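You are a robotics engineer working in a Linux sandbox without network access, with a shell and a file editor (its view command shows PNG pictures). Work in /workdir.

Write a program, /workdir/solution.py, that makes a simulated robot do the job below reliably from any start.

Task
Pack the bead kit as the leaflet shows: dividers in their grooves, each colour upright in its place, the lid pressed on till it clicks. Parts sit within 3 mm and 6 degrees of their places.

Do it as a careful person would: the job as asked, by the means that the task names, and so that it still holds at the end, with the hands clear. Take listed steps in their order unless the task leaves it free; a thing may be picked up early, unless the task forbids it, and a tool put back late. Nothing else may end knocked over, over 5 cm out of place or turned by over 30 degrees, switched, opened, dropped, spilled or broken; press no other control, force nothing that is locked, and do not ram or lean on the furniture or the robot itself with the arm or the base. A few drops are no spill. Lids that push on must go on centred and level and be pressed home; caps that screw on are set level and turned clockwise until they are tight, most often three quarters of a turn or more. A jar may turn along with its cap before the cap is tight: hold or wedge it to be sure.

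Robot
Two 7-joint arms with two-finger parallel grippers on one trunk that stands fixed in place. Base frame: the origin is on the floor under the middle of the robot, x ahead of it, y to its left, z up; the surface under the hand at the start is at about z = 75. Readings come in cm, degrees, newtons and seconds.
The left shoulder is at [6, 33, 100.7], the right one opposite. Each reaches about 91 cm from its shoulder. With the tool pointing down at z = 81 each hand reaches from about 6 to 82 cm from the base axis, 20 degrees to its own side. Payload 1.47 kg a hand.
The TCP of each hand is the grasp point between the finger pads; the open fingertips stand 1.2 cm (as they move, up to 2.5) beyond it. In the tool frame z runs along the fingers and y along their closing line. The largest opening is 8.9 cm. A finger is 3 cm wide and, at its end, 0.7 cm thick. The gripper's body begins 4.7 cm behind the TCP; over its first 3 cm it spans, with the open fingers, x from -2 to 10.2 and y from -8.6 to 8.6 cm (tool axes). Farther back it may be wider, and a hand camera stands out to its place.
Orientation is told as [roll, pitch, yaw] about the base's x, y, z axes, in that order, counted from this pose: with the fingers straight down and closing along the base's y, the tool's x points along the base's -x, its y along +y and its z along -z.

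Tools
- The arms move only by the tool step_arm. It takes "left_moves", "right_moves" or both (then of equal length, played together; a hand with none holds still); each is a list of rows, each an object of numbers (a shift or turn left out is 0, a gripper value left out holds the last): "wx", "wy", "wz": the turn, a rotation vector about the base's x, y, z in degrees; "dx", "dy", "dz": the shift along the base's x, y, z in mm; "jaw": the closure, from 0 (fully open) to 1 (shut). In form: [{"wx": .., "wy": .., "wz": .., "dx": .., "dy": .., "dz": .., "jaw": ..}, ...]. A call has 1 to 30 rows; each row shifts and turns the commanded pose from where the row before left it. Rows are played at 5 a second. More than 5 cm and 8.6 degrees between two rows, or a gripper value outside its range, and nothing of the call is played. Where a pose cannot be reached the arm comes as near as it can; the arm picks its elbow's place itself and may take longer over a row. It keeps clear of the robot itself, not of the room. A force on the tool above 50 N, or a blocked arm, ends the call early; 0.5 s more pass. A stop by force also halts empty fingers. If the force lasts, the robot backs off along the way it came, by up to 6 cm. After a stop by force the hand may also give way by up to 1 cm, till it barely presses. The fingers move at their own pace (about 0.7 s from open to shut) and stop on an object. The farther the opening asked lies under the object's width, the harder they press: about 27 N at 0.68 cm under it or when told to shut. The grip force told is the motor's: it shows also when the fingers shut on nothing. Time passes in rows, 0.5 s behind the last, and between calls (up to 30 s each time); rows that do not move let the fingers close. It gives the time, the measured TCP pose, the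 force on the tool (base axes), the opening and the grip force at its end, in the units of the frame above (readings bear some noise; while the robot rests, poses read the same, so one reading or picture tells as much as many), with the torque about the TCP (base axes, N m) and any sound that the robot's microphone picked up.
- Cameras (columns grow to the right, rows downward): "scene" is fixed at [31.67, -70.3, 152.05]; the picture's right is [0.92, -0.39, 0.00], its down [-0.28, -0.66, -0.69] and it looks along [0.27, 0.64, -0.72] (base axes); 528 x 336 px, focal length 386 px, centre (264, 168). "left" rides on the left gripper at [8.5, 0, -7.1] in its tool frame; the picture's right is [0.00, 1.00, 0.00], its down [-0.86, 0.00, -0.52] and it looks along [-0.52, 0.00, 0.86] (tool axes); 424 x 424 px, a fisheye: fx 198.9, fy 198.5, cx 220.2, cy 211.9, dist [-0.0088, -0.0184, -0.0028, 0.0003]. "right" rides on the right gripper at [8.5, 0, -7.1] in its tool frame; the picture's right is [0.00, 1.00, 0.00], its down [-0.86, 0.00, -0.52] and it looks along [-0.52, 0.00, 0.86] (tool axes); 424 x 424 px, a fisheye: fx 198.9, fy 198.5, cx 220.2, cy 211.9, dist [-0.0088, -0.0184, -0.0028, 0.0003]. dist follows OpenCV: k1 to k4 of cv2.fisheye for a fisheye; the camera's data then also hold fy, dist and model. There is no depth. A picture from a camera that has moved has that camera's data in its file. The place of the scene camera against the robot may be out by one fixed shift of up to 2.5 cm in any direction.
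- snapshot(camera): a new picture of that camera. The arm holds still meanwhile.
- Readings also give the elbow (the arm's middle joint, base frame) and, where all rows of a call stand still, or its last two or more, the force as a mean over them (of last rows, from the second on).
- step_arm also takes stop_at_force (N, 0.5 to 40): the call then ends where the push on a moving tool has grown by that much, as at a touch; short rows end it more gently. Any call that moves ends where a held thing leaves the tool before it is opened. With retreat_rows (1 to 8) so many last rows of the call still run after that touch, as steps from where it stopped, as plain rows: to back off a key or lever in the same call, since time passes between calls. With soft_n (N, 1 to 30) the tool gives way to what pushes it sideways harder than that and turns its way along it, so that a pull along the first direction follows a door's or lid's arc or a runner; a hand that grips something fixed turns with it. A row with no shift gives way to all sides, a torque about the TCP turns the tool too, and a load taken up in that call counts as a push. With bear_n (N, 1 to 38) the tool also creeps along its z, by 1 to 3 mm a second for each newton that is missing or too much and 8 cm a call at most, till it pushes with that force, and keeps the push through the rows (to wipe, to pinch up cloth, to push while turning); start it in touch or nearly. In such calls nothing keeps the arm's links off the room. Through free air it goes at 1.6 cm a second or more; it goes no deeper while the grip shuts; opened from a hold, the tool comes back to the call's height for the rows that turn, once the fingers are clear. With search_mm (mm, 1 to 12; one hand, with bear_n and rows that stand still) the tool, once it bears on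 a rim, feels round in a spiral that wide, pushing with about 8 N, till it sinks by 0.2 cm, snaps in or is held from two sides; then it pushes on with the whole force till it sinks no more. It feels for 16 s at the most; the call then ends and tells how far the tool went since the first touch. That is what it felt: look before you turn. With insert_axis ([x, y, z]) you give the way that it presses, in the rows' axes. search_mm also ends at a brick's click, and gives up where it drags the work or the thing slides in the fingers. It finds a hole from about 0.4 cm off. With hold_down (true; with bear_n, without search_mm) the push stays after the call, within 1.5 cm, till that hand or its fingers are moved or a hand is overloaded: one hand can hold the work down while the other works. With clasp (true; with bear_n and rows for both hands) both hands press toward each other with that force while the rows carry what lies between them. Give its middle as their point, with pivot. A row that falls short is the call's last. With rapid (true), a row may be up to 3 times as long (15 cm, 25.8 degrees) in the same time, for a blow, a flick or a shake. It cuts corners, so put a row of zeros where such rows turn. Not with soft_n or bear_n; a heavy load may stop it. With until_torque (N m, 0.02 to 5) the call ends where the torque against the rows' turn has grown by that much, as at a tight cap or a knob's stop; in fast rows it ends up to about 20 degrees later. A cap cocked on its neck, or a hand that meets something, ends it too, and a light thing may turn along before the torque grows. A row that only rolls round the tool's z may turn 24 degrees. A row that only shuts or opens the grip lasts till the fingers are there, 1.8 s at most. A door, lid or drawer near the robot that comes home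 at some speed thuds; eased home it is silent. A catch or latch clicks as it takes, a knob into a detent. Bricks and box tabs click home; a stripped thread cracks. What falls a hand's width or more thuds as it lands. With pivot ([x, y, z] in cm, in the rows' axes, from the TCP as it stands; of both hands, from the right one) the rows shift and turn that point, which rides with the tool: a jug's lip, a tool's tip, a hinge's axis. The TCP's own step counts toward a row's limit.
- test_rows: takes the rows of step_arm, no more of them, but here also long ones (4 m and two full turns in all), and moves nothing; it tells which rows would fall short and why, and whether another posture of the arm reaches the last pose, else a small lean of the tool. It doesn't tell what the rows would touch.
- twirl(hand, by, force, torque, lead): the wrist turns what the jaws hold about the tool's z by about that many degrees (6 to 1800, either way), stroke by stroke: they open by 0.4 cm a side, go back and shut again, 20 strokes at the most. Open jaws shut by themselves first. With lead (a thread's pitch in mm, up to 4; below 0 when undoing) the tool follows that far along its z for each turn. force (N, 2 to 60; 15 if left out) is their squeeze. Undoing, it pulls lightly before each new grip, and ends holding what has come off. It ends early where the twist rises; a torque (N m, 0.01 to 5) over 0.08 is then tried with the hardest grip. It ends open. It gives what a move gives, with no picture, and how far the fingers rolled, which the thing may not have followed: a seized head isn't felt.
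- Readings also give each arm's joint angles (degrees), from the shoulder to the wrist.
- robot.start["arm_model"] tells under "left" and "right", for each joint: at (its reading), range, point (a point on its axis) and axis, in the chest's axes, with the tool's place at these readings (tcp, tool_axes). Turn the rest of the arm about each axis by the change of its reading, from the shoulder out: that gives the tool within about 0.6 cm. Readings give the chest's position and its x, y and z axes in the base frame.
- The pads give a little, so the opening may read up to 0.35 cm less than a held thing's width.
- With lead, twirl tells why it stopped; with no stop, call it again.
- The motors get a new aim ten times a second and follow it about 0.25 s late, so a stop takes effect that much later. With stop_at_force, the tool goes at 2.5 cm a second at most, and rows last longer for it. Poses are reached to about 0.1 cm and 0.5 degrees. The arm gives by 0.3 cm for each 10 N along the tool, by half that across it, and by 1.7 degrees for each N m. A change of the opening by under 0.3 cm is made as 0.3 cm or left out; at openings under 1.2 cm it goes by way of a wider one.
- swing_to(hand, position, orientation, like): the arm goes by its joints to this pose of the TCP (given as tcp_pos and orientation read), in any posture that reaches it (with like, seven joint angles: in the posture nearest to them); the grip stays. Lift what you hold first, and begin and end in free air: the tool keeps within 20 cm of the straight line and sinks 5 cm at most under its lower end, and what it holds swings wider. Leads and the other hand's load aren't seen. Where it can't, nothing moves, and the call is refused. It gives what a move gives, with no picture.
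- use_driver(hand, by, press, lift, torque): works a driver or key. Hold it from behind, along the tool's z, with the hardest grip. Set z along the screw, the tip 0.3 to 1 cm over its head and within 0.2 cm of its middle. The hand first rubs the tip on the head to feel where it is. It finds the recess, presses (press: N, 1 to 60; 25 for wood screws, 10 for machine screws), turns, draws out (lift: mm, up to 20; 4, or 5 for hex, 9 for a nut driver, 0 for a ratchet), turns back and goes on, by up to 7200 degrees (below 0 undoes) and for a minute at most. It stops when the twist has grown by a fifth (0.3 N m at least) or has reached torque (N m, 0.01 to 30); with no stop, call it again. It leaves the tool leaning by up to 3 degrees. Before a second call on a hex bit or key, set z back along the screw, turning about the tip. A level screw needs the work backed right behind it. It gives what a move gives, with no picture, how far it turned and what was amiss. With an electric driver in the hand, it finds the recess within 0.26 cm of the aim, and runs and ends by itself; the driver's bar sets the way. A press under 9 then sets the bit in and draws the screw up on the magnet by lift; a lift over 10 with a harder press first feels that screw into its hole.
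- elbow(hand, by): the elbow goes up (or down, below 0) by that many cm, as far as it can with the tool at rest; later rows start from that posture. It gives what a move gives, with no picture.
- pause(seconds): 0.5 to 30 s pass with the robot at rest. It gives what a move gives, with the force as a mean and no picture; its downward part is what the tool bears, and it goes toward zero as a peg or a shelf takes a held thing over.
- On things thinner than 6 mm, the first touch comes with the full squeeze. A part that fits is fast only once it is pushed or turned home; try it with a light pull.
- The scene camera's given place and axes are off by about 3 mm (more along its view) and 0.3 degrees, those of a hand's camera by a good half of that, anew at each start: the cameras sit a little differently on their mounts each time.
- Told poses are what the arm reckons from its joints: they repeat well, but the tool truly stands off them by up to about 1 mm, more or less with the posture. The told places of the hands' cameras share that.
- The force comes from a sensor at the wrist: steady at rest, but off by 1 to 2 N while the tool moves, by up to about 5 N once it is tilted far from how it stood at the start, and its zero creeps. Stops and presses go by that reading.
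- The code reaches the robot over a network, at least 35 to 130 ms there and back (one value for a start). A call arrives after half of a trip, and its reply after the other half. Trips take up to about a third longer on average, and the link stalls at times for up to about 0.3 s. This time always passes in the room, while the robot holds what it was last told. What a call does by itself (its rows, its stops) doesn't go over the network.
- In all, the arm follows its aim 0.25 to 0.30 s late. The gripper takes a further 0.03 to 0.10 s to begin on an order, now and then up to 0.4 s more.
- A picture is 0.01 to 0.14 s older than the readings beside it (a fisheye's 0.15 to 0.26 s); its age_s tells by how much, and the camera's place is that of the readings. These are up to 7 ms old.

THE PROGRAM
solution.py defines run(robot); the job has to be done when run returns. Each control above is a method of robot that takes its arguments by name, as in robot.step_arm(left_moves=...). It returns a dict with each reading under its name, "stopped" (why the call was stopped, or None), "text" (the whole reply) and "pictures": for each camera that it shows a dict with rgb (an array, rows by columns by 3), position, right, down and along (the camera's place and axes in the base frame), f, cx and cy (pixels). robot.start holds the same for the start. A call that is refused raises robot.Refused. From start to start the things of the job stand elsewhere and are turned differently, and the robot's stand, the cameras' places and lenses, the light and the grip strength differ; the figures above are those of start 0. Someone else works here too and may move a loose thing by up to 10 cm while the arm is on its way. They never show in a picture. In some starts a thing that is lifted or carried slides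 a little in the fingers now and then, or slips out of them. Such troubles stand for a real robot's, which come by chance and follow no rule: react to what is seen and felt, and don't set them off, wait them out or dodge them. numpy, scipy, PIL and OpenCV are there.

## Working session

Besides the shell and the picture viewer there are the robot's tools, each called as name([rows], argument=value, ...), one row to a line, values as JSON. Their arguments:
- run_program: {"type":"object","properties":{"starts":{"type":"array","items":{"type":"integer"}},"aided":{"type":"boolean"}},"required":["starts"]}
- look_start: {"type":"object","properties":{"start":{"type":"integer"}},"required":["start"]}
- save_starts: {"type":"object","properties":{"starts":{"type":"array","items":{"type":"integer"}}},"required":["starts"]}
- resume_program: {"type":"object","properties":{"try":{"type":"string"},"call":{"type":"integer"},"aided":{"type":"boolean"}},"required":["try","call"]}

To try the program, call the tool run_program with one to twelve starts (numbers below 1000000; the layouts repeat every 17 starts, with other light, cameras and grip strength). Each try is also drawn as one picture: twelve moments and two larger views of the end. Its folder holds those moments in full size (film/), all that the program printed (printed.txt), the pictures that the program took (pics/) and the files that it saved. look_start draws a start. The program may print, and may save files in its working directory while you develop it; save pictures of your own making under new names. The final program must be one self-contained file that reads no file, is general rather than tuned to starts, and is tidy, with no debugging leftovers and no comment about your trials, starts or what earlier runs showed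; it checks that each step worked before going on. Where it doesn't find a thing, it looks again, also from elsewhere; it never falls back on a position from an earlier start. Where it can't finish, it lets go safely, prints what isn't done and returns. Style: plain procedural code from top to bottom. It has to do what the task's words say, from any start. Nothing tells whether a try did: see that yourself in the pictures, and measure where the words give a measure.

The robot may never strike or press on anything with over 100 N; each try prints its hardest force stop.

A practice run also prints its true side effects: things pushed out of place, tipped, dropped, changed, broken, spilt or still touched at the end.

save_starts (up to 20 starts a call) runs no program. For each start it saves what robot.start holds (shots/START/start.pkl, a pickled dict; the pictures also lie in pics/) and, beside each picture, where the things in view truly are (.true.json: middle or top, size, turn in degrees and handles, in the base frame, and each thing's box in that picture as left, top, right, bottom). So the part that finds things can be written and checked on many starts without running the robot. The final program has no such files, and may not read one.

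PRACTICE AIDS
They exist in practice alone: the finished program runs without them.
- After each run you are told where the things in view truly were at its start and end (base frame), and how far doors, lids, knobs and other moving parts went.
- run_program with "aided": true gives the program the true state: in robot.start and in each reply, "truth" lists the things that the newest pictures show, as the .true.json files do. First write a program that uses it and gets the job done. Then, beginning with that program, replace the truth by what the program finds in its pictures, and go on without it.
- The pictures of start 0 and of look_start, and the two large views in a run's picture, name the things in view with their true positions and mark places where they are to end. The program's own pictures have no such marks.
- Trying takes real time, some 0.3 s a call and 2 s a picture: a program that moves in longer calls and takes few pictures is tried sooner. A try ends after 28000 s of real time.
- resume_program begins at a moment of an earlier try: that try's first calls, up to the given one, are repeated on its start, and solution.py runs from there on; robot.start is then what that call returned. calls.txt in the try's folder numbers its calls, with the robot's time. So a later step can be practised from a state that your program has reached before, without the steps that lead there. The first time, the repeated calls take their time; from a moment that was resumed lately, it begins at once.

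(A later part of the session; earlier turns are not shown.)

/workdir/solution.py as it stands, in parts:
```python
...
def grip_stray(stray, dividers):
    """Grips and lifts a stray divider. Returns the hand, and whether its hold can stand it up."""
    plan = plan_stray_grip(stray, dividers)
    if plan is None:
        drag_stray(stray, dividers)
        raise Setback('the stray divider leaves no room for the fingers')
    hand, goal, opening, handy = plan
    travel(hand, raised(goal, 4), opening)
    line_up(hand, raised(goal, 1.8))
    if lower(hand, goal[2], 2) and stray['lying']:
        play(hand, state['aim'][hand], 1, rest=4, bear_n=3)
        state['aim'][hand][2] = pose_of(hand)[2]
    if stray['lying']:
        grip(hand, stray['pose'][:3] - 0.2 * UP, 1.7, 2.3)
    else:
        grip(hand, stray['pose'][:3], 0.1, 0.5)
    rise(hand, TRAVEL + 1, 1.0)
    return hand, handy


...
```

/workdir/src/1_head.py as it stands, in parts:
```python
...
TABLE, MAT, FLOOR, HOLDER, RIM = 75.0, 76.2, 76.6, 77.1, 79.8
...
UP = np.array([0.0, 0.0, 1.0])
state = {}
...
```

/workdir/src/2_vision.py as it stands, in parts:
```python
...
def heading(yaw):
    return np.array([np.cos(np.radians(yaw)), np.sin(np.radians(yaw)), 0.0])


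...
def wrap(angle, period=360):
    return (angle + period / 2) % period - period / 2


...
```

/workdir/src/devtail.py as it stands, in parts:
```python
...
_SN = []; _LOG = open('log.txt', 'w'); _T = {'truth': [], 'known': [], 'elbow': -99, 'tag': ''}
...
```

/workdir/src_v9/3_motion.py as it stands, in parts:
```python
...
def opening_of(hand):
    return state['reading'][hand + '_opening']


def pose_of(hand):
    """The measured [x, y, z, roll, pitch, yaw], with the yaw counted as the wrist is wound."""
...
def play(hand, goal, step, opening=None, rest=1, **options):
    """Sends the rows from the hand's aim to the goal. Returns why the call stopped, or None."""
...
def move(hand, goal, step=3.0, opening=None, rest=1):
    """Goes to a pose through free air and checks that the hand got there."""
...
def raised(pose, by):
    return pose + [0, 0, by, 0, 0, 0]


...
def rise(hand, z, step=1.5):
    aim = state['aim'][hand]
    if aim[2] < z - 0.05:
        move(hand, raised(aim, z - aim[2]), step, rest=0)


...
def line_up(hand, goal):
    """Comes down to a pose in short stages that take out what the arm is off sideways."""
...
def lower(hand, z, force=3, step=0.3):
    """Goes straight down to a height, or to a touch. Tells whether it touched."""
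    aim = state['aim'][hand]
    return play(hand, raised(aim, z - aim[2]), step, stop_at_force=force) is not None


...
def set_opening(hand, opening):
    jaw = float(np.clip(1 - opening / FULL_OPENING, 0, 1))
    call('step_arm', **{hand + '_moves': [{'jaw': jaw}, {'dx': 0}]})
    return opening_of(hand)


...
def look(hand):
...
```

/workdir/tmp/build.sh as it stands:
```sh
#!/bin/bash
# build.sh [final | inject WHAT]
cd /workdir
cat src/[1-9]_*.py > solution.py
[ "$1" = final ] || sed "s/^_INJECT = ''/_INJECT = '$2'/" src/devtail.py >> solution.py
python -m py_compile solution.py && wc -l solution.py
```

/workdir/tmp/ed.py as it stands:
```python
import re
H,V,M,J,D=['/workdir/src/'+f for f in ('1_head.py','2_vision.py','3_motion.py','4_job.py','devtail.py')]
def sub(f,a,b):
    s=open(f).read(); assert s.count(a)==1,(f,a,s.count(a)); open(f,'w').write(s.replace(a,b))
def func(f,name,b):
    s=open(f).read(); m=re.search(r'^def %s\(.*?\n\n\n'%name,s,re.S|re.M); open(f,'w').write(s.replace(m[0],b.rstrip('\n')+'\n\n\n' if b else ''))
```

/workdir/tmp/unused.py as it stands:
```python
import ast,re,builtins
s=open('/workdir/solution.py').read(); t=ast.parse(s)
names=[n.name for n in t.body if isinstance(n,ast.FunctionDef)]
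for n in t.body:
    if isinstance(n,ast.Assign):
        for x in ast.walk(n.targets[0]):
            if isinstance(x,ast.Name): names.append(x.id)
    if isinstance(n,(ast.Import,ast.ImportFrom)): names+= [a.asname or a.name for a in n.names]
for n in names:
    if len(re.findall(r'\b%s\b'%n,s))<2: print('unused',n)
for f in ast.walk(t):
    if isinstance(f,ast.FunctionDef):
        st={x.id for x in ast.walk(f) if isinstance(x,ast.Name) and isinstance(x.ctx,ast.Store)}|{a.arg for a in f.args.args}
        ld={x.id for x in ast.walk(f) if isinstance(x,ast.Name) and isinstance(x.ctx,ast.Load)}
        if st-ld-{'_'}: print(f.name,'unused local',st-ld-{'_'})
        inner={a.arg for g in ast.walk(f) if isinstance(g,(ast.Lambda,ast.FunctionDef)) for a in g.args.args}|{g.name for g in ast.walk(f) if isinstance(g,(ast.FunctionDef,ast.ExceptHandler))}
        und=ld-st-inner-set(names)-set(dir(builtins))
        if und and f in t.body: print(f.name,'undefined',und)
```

```bash
cd /workdir; n=$(grep -n '^>> set_on_lid' runs/065_start62/log.txt | head -1 | cut -d: -f1); sed -n "$n,$((n+36))p" runs/065_start62/log.txt | cut -c1-220; echo ......; grep -n -B8 -A3 'SETBACK in grip_stray' runs/065_start62/log.txt | tail -42 | cut -c1-200; grep -n -i 'force' runs/065_start62/log.txt | cut -c1-300
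```

```text
>> set_on_lid (left, {contrast=0.69 lying=True pose=[ 66.72  26.42  76.53   0.     0.   179.93] length=9.70})
   357 l [41.89, 17.4, 84.69] [-0.2, 0.0, -0.3] F [-0.3, 0.1, 0.2] op 2.0 ey 31.11 j3 18.8 j7 -158.6   
   358 l [41.93, 17.4, 84.06] [-0.2, 0.0, -0.3] F [0.0, 0.0, 0.2] op 2.0 ey 30.97 j3 18.8 j7 -158.3   
   359 l [41.96, 17.39, 81.28] [-0.3, -0.1, -0.3] F [-0.7, 0.5, 0.2] op 2.0 ey 30.91 j3 18.8 j7 -156.6   
   361 l [41.93, 17.38, 80.1] [-0.2, 0.0, -0.3] F [-0.7, 0.0, 0.7] op 2.0 ey 30.82 j3 18.6 j7 -155.8  TOUCH 
   363 l [41.92, 17.38, 80.09] [-0.2, 0.0, -0.3] F [-0.8, -0.3, 0.2] op 3.43 ey 30.82 j3 18.6 j7 -155.8   
   364 l [41.92, 17.42, 85.81] [-0.2, -0.1, -0.2] F [-0.4, 0.3, -0.3] op 3.43 ey 31.19 j3 18.5 j7 -159.0   
>> grip_stray ({contrast=0.69 lying=True pose=[ 47.41  17.46  77.92   0.     0.   180.  ] length=9.70}, (([63.86 10.01 78.6   0.35], 24.40), ([66.77 32.34 78.2  89.87], 9.70), ([66.78 36.39 78.2  89.87], 9.70), ([66.79 4
  = plan_stray_grip  -> (left, [ 49.84  17.46  79.41   0.     0.   180.  ], 2.80, True) 
   370 l [49.78, 17.4, 84.85] [-0.1, -0.2, -179.8] F [-0.5, 0.4, 0.3] op 2.75 ey 30.71 j3 12.9 j7 21.9   
   371 l [49.79, 17.37, 83.28] [-0.1, -0.1, -179.9] F [-0.7, -0.2, 0.7] op 2.75 ey 30.6 j3 12.7 j7 22.4   
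   373 l [49.8, 17.49, 81.84] [-0.1, -0.2, -179.9] F [-0.4, 0.4, 0.0] op 2.75 ey 30.5 j3 12.4 j7 22.7   
   374 l [49.84, 17.46, 81.47] [0.1, 0.3, -179.9] F [-0.7, 0.1, 0.3] op 2.75 ey 30.41 j3 12.4 j7 22.8   
   375 l [49.86, 17.46, 81.04] [0.1, 0.3, 179.6] F [-0.5, 0.1, 0.5] op 2.75 ey 30.4 j3 12.3 j7 22.5   
   377 l [49.85, 17.46, 80.06] [0.1, 0.3, 179.6] F [-0.2, 0.2, 0.8] op 2.75 ey 30.3 j3 12.1 j7 22.9  TOUCH 
   378 l [49.86, 17.45, 80.05] [0.1, 0.2, 179.6] F [-1.1, 0.4, 2.7] op 2.75 ey 30.3 j3 12.1 j7 22.9   
   380 l [49.9, 17.38, 80.2] [0.1, 0.3, 179.6] F [-1.0, 0.1, 5.5] op 0.0 ey 30.3 j3 12.1 j7 22.8   
!! SETBACK in grip_stray the fingers missed it
!! SETBACK in recover_divider the fingers missed it
!! SETBACK in put_divider the fingers missed it
>> let_go (left)
   382 l [49.88, 17.38, 80.25] [0.1, 0.1, 179.6] F [-0.3, 0.0, 2.0] op 0.81 ey 30.3 j3 12.2 j7 22.7   
   383 l [49.79, 17.44, 85.68] [0.1, 0.2, 179.6] F [-0.5, 0.0, -0.4] op 0.81 ey 30.79 j3 12.9 j7 21.0   
>> put_divider (1)
>> divider_is_home (1)
   389 l [63.91, 17.42, 85.67] [-0.1, 0.0, 0.6] F [-0.4, 0.1, 0.1] op 5.48 ey 34.3 j3 33.2 j7 -151.0   
  snap 56 left
     TRUTH short divider [47.9, 16.0, 77.8] -6.0 90
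     TRUTH bead kit lid [47.4, 9.7, 78.0] -88.0 0
  = fit_outline  -> ([63.85  9.96 79.8   0.27], 1.00) 
  = fit_outline  -> ([ 63.84  16.91  78.6  100.16], 0.12) 
>> recover_divider (1)
>> survey (left, 0)
   391 l [59.84, 14.03, 92.65] [0.1, -0.3, 15.7] F [-0.5, -0.1, 0.4] op 0.0 ey 32.71 j3 34.6 j7 -134.7   
  snap 57 left
   393 l [67.81, 30.02, 92.63] [0.1, -0.2, 32.2] F [-0.1, -0.5, 0.3] op 0.0 ey 36.51 j3 26.5 j7 -136.1   
  snap 58 left
......
315-!! SETBACK in recover_divider the fingers missed it
316-!! SETBACK in put_divider the fingers missed it
317->> let_go (left)
--
381-   497 l [50.13, 15.69, 84.79] [-0.2, 0.1, 174.3] F [-0.1, 0.3, 0.2] op 2.81 ey 28.7 j3 -6.8 j7 14.7   
382-   498 l [50.12, 15.75, 83.3] [-0.1, 0.1, 174.2] F [0.4, 0.1, 0.2] op 2.81 ey 28.29 j3 -6.6 j7 14.4   
383-   499 l [50.12, 15.74, 81.93] [-0.2, 0.1, 173.7] F [0.2, 0.0, 0.2] op 2.81 ey 28.0 j3 -6.4 j7 13.7   
384-   500 l [50.1, 15.65, 81.53] [-0.2, 0.1, 174.2] F [-0.5, 0.5, 0.2] op 2.81 ey 27.78 j3 -6.3 j7 14.2   
385-   502 l [50.16, 15.76, 81.05] [0.3, -0.2, 173.8] F [-0.5, 0.4, 0.6] op 2.81 ey 27.79 j3 -6.1 j7 12.8   
386-   504 l [50.21, 15.7, 80.03] [0.2, -0.2, 173.8] F [-0.5, -0.2, 0.8] op 2.81 ey 27.09 j3 -8.9 j7 11.8  TOUCH 
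387-   505 l [50.21, 15.7, 80.03] [0.2, -0.1, 173.8] F [-1.3, 0.3, 3.3] op 2.81 ey 27.09 j3 -8.9 j7 11.9   
388-   506 l [50.22, 15.69, 80.22] [0.2, -0.2, 173.8] F [-1.0, -0.5, 2.3] op 0.0 ey 27.08 j3 -8.9 j7 11.8  stopped in row 1 (left hand): the force on the tool passed its limit at 53 N (the readings ar
389:!! SETBACK in grip_stray the fingers missed it
390-!! SETBACK in recover_divider the fingers missed it
391-!! SETBACK in put_divider the fingers missed it
392->> let_go (left)
--
452-   617 l [50.19, 14.93, 84.84] [0.1, 0.0, 172.9] F [-0.2, -0.2, 0.3] op 2.81 ey 28.8 j3 -2.1 j7 14.6   
453-   618 l [50.22, 14.91, 83.33] [0.1, 0.0, 172.8] F [-0.2, -0.6, 0.3] op 2.81 ey 28.5 j3 -2.0 j7 14.5   
454-   620 l [50.07, 15.05, 82.0] [0.1, 0.0, 172.8] F [0.2, -0.3, 0.5] op 2.81 ey 28.29 j3 -1.9 j7 14.3   
455-   621 l [50.14, 15.14, 81.53] [0.1, 0.0, 172.8] F [0.0, -0.3, 0.2] op 2.81 ey 28.21 j3 -1.9 j7 14.2   
456-   622 l [50.11, 15.03, 81.11] [-0.4, 0.1, 172.8] F [-0.3, -0.3, 0.7] op 2.81 ey 27.99 j3 -2.0 j7 15.0   
457-   624 l [50.06, 15.03, 80.05] [-0.4, 0.1, 172.8] F [-0.1, -0.2, 0.5] op 2.81 ey 27.8 j3 -1.9 j7 15.0  TOUCH 
458-   626 l [50.08, 15.01, 80.03] [-0.3, 0.1, 172.8] F [-0.9, 0.5, 3.1] op 2.81 ey 27.71 j3 -1.9 j7 14.9   
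459-   627 l [50.18, 14.99, 80.18] [-0.2, 0.2, 172.6] F [-1.1, 0.4, 6.0] op 0.0 ey 27.78 j3 -1.8 j7 14.6   
460:!! SETBACK in grip_stray the fingers missed it
461-!! SETBACK in recover_divider the fingers missed it
462-!! SETBACK in put_divider the fingers missed it
463->> let_go (left)
--
524-   740 l [50.45, 14.28, 84.67] [-0.1, -0.1, 172.7] F [-0.7, 0.6, 0.5] op 2.75 ey 29.3 j3 7.2 j7 17.2   
525-   741 l [50.44, 14.3, 83.26] [-0.1, -0.1, 172.6] F [-0.3, 0.0, 0.5] op 2.75 ey 29.11 j3 7.1 j7 17.4   
526-   743 l [50.33, 14.43, 81.84] [-0.1, -0.1, 172.6] F [-0.5, -0.3, 0.4] op 2.75 ey 28.9 j3 7.0 j7 17.5   
527-   744 l [50.44, 14.49, 81.44] [0.5, 0.2, 173.1] F [-0.9, 0.4, 0.8] op 2.75 ey 29.02 j3 7.0 j7 17.2   
528-   745 l [50.41, 14.38, 81.07] [-0.1, -0.1, 172.6] F [-0.5, -0.1, 0.5] op 2.75 ey 28.78 j3 6.9 j7 17.6   
529-   747 l [50.38, 14.39, 80.02] [-0.1, -0.1, 172.6] F [-0.7, 0.1, 0.5] op 2.75 ey 28.62 j3 6.7 j7 17.8  TOUCH 
530-   748 l [50.38, 14.39, 80.01] [-0.1, -0.2, 172.6] F [-1.4, 0.2, 3.0] op 2.75 ey 28.62 j3 6.7 j7 17.8   
531-   750 l [50.47, 14.36, 80.2] [-0.1, -0.1, 172.6] F [-1.1, 0.3, 5.8] op 0.0 ey 28.69 j3 6.8 j7 17.7   
532:!! SETBACK in grip_stray the fingers missed it
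533-!! SETBACK in recover_divider the fingers missed it
534-!! SETBACK in put_divider the fingers missed it
535->> let_go (left)
388:   506 l [50.22, 15.69, 80.22] [0.2, -0.2, 173.8] F [-1.0, -0.5, 2.3] op 0.0 ey 27.08 j3 -8.9 j7 11.8  stopped in row 1 (left hand): the force on the tool passed its limit at 53 N (the readings are from after the stop); the 
```

```bash
cd /workdir; cat tmp/exp.sh; cat tmp/e5.py | head -40; awk '$0 ~ /36[0-9]\.|37[0-9]\./' runs/065_start62/calls.txt | head -20
```

```text
#!/bin/bash
# exp.sh FILE [inject] : dev build whose job is FILE's experiment(robot)
cd /workdir; tmp/build.sh inject $2 >/dev/null
cat >> solution.py <<'X'
def _run(robot):
    state.clear()
    state.update(robot=robot, reading=robot.start, views={}, busy=None, held=None, taken=[], mount={}, cast={}, packed=set(), loose=[], missed=[], stale=False, lid=None)
    state['lift'] = {hand: np.zeros(3) for hand in SIDE}; state['aim'] = {hand: pose_of(hand) for hand in SIDE}; state['error'] = {hand: np.zeros(7) for hand in SIDE}
    experiment(robot)
X
cat $1 >> solution.py; python -m py_compile solution.py
def experiment(robot):
    state['box'] = np.array([59, 4.9, RIM, 0]); state['busy'] = 'left'; set_opening('left', 0)
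    for hand in SIDE: calibrate(hand)
    state['racks'] = [(np.r_[from_kit([9.5, 0, 78.2]), 0], LONG)] + [(np.r_[from_kit([3, 18.5 + 4 * k, 78.2]), 90], SHORT) for k in range(4)]
    state['stale'] = True
    try: put_divider(4)
    except Setback as e: print('SETBACK', e)
    look(state['busy'])
201 361.3 s step_arm
202 362.6 s step_arm
203 364.1 s step_arm
204 369.7 s step_arm
205 371.2 s step_arm
206 372.6 s step_arm
207 373.8 s step_arm
208 374.8 s step_arm
209 376.6 s step_arm
210 378.3 s step_arm
211 379.8 s step_arm
```

```bash
cd /workdir; cat > tmp/e9.py <<'E'
def experiment(robot):
    state['box'] = np.array([63.9, 10, RIM, 0]); state['busy'] = h = 'left'
    for force in (10, 10, 10, 7, 7, 7, 5, 5, 5, 3, 3):
        rise(h, 84); look(h)
        t = min((t for t in _SN[-1]['truth'] if t['name'] == 'short divider'), key=lambda t: t['centre'][0])
        c = np.array(t['centre']); yaw = 180 + wrap(t['yaw'], 180)
        goal = np.r_[c - 2.4 * heading(yaw) + 1.4 * UP, 0, 0, yaw]
        move(h, raised(goal, 4), 2, 2.8); line_up(h, raised(goal, 1.8)); lower(h, goal[2], 2)
        play(h, state['aim'][h], 1, rest=4, bear_n=force); state['aim'][h][2] = z = pose_of(h)[2]; f = state['reading']['left_wrist_force'][2]
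        w = set_opening(h, 0); st = state['reading']['stopped']
        print(force, c, t['yaw'], t['tilt'], 'z %.2f F %.1f ->' % (z, f), w, 'z %.2f' % pose_of(h)[2], (st or '')[:90])
        if w > 1.7:
            try:
                rise(h, z + 1.5, 1.0); print('   lifted', opening_of(h)); lower(h, z - 0.5, 2)
            except Setback as e: print('   ', e)
        set_opening(h, 3.5 if w > 1 else 0)
E
tmp/exp.sh tmp/e9.py
```

```text
(no output)
```

resume_program(try="065_start62", call=205, aided=true)

```text
start 62: the program crashed; ended at 417 s after 37 calls; force stops 0; side effects: none; picture: runs/066_start62/film.png
truly, at the start (base frame, cm): long divider middle [73.5, 10.0, 77.2], turned -90.0 degrees; short divider middle [67.0, 28.5, 77.2], turned 0.0 degrees; short divider middle [67.0, 32.5, 77.2], turned 0.0 degrees; short divider middle [67.0, 36.5, 77.2], turned 0.0 degrees; short divider middle [67.0, 40.5, 77.2], turned 0.0 degrees; pony bead pack middle [75.7, -21.5, 77.7], turned 10.0 degrees; pony bead pack middle [62.2, 45.9, 77.7], turned -127.0 degrees; pony bead pack middle [50.3, -8.7, 77.7], turned 17.0 degrees; pony bead pack middle [45.7, 28.2, 77.7], turned -128.0 degrees; elastic cord reel middle [59.1, -23.5, 77.7], turned 123.0 degrees; elastic cord reel middle [57.0, 40.1, 77.7], turned 163.0 degrees; pony bead pack middle [75.8, 43.1, 77.7], turned 68.0 degrees; pony bead pack middle [62.2, -8.4, 77.7], turned 28.0 degrees; pony bead pack middle [48.4, -19.0, 77.7], turned 174.0 degrees; pony bead pack middle [75.2, -11.2, 77.7], turned 90.0 degrees; bead kit lid middle [47.4, 9.9, 78.0], turned -88.0 degrees
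truly, at the end (base frame, cm): long divider middle [64.0, 10.0, 77.6], turned -90.0 degrees; short divider middle [47.7, 16.8, 77.8], turned -3.0 degrees; short divider middle [67.0, 32.5, 77.2], turned 0.0 degrees; short divider middle [67.0, 36.5, 77.2], turned 0.0 degrees; short divider middle [67.0, 40.5, 77.2], turned 0.0 degrees; pony bead pack middle [75.7, -21.5, 77.7], turned 10.0 degrees; pony bead pack middle [62.2, 45.9, 77.7], turned -127.0 degrees; pony bead pack middle [50.3, -8.7, 77.7], turned 17.0 degrees; pony bead pack middle [45.7, 28.2, 77.7], turned -128.0 degrees; elastic cord reel middle [59.1, -23.5, 77.7], turned 123.0 degrees; elastic cord reel middle [57.0, 40.1, 77.7], turned 163.0 degrees; pony bead pack middle [75.8, 43.1, 77.7], turned 68.0 degrees; pony bead pack middle [62.2, -8.4, 77.7], turned 28.0 degrees; pony bead pack middle [48.4, -19.0, 77.7], turned 174.0 degrees; pony bead pack middle [75.2, -11.2, 77.7], turned 90.0 degrees; bead kit lid middle [47.4, 9.9, 78.0], turned -88.0 degrees
10 [47.6 17.4 77.8] 0.0 90 z 80.03 F 10.3 -> 2.0 z 80.08 
   lifted 2.0
10 [47.6 17.5 77.8] 0.0 90 z 80.04 F 10.5 -> 2.0 z 80.09 
   lifted 2.0
10 [47.6 17.4 77.8] 0.0 90 z 80.03 F 10.7 -> 0.0 z 80.17 
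elbow 20.6 time 417 pics 3 lift 0.00 0.00
Traceback (most recent call last):
  File "solution.py", line 1736, in run
    try: _run(_Proxy(robot))
         ~~~~^^^^^^^^^^^^^^^
  File "solution.py", line 1746, in _run
    experiment(robot)
    ~~~~~~~~~~^^^^^^^
  File "solution.py", line 1750, in experiment
    rise(h, 84); look(h)
    ~~~~^^^^^^^
  File "solution.py", line 760, in rise
    move(hand, raised(aim, z - aim[2]), step, rest=0)
    ~~~~^^^^^^^^^^^^^^^^^^^^^^^^^^^^^^^^^^^^^^^^^^^^^
  File "solution.py", line 737, in move
    if play(hand, goal, step, opening, rest):
       ~~~~^^^^^^^^^^^^^^^^^^^^^^^^^^^^^^^^^
  File "solution.py", line 730, in play
    raise Setback('it slipped out of the fingers')
<run_path>.Setback: it slipped out of the fingers
```

```bash
cd /workdir
python - <<'E'
s=open('tmp/e9.py').read()
s=s.replace("        rise(h, 84); look(h)\n","        with suppress(Setback): rise(h, 84)\n        rise(h, 84); look(h)\n").replace("set_opening(h, 3.5 if w > 1 else 0)","set_opening(h, 3.5 if w > 1 else 0.8)").replace("(10, 10, 10, 7, 7, 7, 5, 5, 5, 3, 3)","(7, 7, 7, 7, 10, 10, 10, 10, 5, 5, 3, 3)")
open('tmp/e9.py','w').write(s)
E
tmp/exp.sh tmp/e9.py
```

```text
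(no output)
```

resume_program(try="065_start62", call=205, aided=true)

```text
start 62: the program ran to its end; ended at 560 s after 144 calls; force stops 0; side effects: kit short is still touched; picture: runs/067_start62/film.png
truly, at the start (base frame, cm): long divider middle [73.5, 10.0, 77.2], turned -90.0 degrees; short divider middle [67.0, 28.5, 77.2], turned 0.0 degrees; short divider middle [67.0, 32.5, 77.2], turned 0.0 degrees; short divider middle [67.0, 36.5, 77.2], turned 0.0 degrees; short divider middle [67.0, 40.5, 77.2], turned 0.0 degrees; pony bead pack middle [75.7, -21.5, 77.7], turned 10.0 degrees; pony bead pack middle [62.2, 45.9, 77.7], turned -127.0 degrees; pony bead pack middle [50.3, -8.7, 77.7], turned 17.0 degrees; pony bead pack middle [45.7, 28.2, 77.7], turned -128.0 degrees; elastic cord reel middle [59.1, -23.5, 77.7], turned 123.0 degrees; elastic cord reel middle [57.0, 40.1, 77.7], turned 163.0 degrees; pony bead pack middle [75.8, 43.1, 77.7], turned 68.0 degrees; pony bead pack middle [62.2, -8.4, 77.7], turned 28.0 degrees; pony bead pack middle [48.4, -19.0, 77.7], turned 174.0 degrees; pony bead pack middle [75.2, -11.2, 77.7], turned 90.0 degrees; bead kit lid middle [47.4, 9.9, 78.0], turned -88.0 degrees
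truly, at the end (base frame, cm): long divider middle [64.0, 10.0, 77.6], turned -90.0 degrees; short divider middle [47.4, 16.5, 77.8], turned -3.0 degrees; short divider middle [67.0, 32.5, 77.2], turned 0.0 degrees; short divider middle [67.0, 36.5, 77.2], turned 0.0 degrees; short divider middle [67.0, 40.5, 77.2], turned 0.0 degrees; pony bead pack middle [75.7, -21.5, 77.7], turned 10.0 degrees; pony bead pack middle [62.2, 45.9, 77.7], turned -127.0 degrees; pony bead pack middle [50.3, -8.7, 77.7], turned 17.0 degrees; pony bead pack middle [45.7, 28.2, 77.7], turned -128.0 degrees; elastic cord reel middle [59.1, -23.5, 77.7], turned 123.0 degrees; elastic cord reel middle [57.0, 40.1, 77.7], turned 163.0 degrees; pony bead pack middle [75.8, 43.1, 77.7], turned 68.0 degrees; pony bead pack middle [62.2, -8.4, 77.7], turned 28.0 degrees; pony bead pack middle [48.4, -19.0, 77.7], turned 174.0 degrees; pony bead pack middle [75.2, -11.2, 77.7], turned 90.0 degrees; bead kit lid middle [47.6, 9.4, 78.0], turned -88.0 degrees
7 [47.6 17.4 77.8] 0.0 90 z 80.04 F 6.3 -> 2.0 z 80.07 
   lifted 2.0
7 [47.6 17.4 77.8] 0.0 90 z 80.03 F 6.9 -> 2.0 z 80.07 
   lifted 2.0
7 [47.5 17.4 77.8] 1.0 90 z 80.02 F 6.8 -> 2.0 z 80.07 
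   lifted 2.0
7 [47.5 17.4 77.8] 1.0 90 z 80.03 F 7.1 -> 2.0 z 80.06 
   lifted 2.0
10 [47.5 17.4 77.8] 1.0 90 z 80.02 F 10.5 -> 2.0 z 80.06 
   lifted 2.0
10 [47.4 17.4 77.8] 1.0 90 z 80.02 F 9.1 -> 0.0 z 80.18 
10 [47.5 17.  77.8] -2.0 90 z 80.04 F 8.9 -> 2.0 z 80.06 
   lifted 2.0
10 [47.5 17.  77.8] -2.0 90 z 80.03 F 10.6 -> 2.0 z 80.06 
   lifted 2.0
5 [47.4 16.9 77.8] -2.0 90 z 80.03 F 5.1 -> 2.0 z 80.09 
   lifted 2.0
5 [47.4 16.9 77.8] -2.0 90 z 80.03 F 4.7 -> 2.0 z 80.07 
   lifted 2.0
3 [47.4 16.9 77.8] -2.0 90 z 80.05 F 3.1 -> 2.0 z 80.08 
   lifted 2.0
3 [47.4 16.8 77.8] -2.0 90 z 80.03 F 3.0 -> 0.0 z 80.21 
elbow 20.6 time 560 pics 12 lift 0.00 0.00
```

```bash
cd /workdir/tmp && python - <<'E'
from ed import *
sub(J,"play(hand, state['aim'][hand], 1, rest=4, bear_n=3)","play(hand, state['aim'][hand], 1, rest=4, bear_n=6)")
E
cd /workdir; tmp/build.sh final; cp solution.py final_v4.py; awk 'length>100' solution.py; python tmp/unused.py; diff final_v3.py final_v4.py
```

```text
1627 solution.py
fit_lid undefined {'Setback'}
call undefined {'arguments', 'Setback'}
hand_for undefined {'places'}
play undefined {'Setback', 'options'}
move undefined {'Setback'}
wiggle undefined {'Setback'}
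grip undefined {'Setback'}
carrying_pose undefined {'Setback'}
let_go undefined {'Setback'}
measure_box undefined {'Setback'}
calibrate undefined {'Setback'}
search undefined {'Setback'}
get_ready undefined {'Setback'}
pick_divider undefined {'Setback'}
insert_divider undefined {'Setback'}
grip_stray undefined {'Setback'}
set_on_lid undefined {'Setback'}
recover_divider undefined {'Setback'}
put_divider undefined {'Setback'}
grasp_round undefined {'Setback'}
pick_round undefined {'Setback'}
centre_in_cell undefined {'Setback'}
put_round undefined {'Setback'}
check_round undefined {'Setback'}
press_lid undefined {'Setback'}
put_lid undefined {'Setback'}
attempt undefined {'arguments', 'Setback'}
30c30
< LONG, SHORT, DIVIDER_HEIGHT = 24.4, 9.7, 2.0
---
> LONG, SHORT, DIVIDER_HEIGHT, RAIL = 24.4, 9.7, 2.0, 0.7
362a363,369
> def handle_pink(pic):
>     """The lid's pink handle, also where strong light washes its top out to white."""
>     pink, glare = box_pink(pic), ramp(np.float32(pic['rgb'].max(2)), 232, 248)
>     near = cv2.dilate(np.nan_to_num(pink), np.ones((13, 13)))
>     return np.maximum(pink, glare * np.maximum(near, 0.5))
> 
> 
366c373
<     handles = find_rectangles(pics, [box_pink(pic) for pic in pics], area, HANDLE_HALF, 1.6,
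---
>     handles = find_rectangles(pics, [handle_pink(pic) for pic in pics], area, HANDLE_HALF, 1.6,
1177c1184
<         play(hand, state['aim'][hand], 1, rest=4, bear_n=3)
---
>         play(hand, state['aim'][hand], 1, rest=4, bear_n=6)
1256a1264,1274
> def next_in_rack(length):
>     """The flat pose of the next divider. After a setback it may stand on one of its rails."""
>     pose = search(lambda pics: next((pose for pose in find_dividers(pics, length) if all(
>         np.linalg.norm(pose[:2] - taken[:2]) > 1.5 for taken in state['taken'])), None))
>     if state['stale']:
>         top = look_at_stray({'pose': pose + [0, 0, 0, 90], 'length': length})['pose'][:3]
>         if top[2] > pose[2] + RAIL / 2:
>             pose[:3] = *top[:2], pose[2] + RAIL
>     return pose
> 
> 
1262,1263c1280
<         pose = search(lambda pics: next((pose for pose in find_dividers(pics, length) if all(
<             np.linalg.norm(pose[:2] - taken[:2]) > 1.5 for taken in state['taken'])), None))
---
>         pose = next_in_rack(length)
1359c1376,1377
<     for turn, shift in product(turns, (0, 0.9, -0.9)):
---
>     shifts = [(0, 0, 0), (0.9, 0, 0), (-0.9, 0, 0)] + [(0, 0, 0.3)] * (tilt == 90)
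>     for turn, shift in product(turns, shifts):
1363c1381
<         room, middle, opening = plan_fingers(centre, tips + shift * heading(yaw), yaw)
---
>         room, middle, opening = plan_fingers(centre, tips + turned(shift, yaw), yaw)
1369c1387
<                     + strain(hand, centre, yaw, pitch) + 2.5 * by_ends + 2 * abs(shift))
---
>                     + strain(hand, centre, yaw, pitch) + 2.5 * by_ends + 2 * abs(sum(shift)))
```

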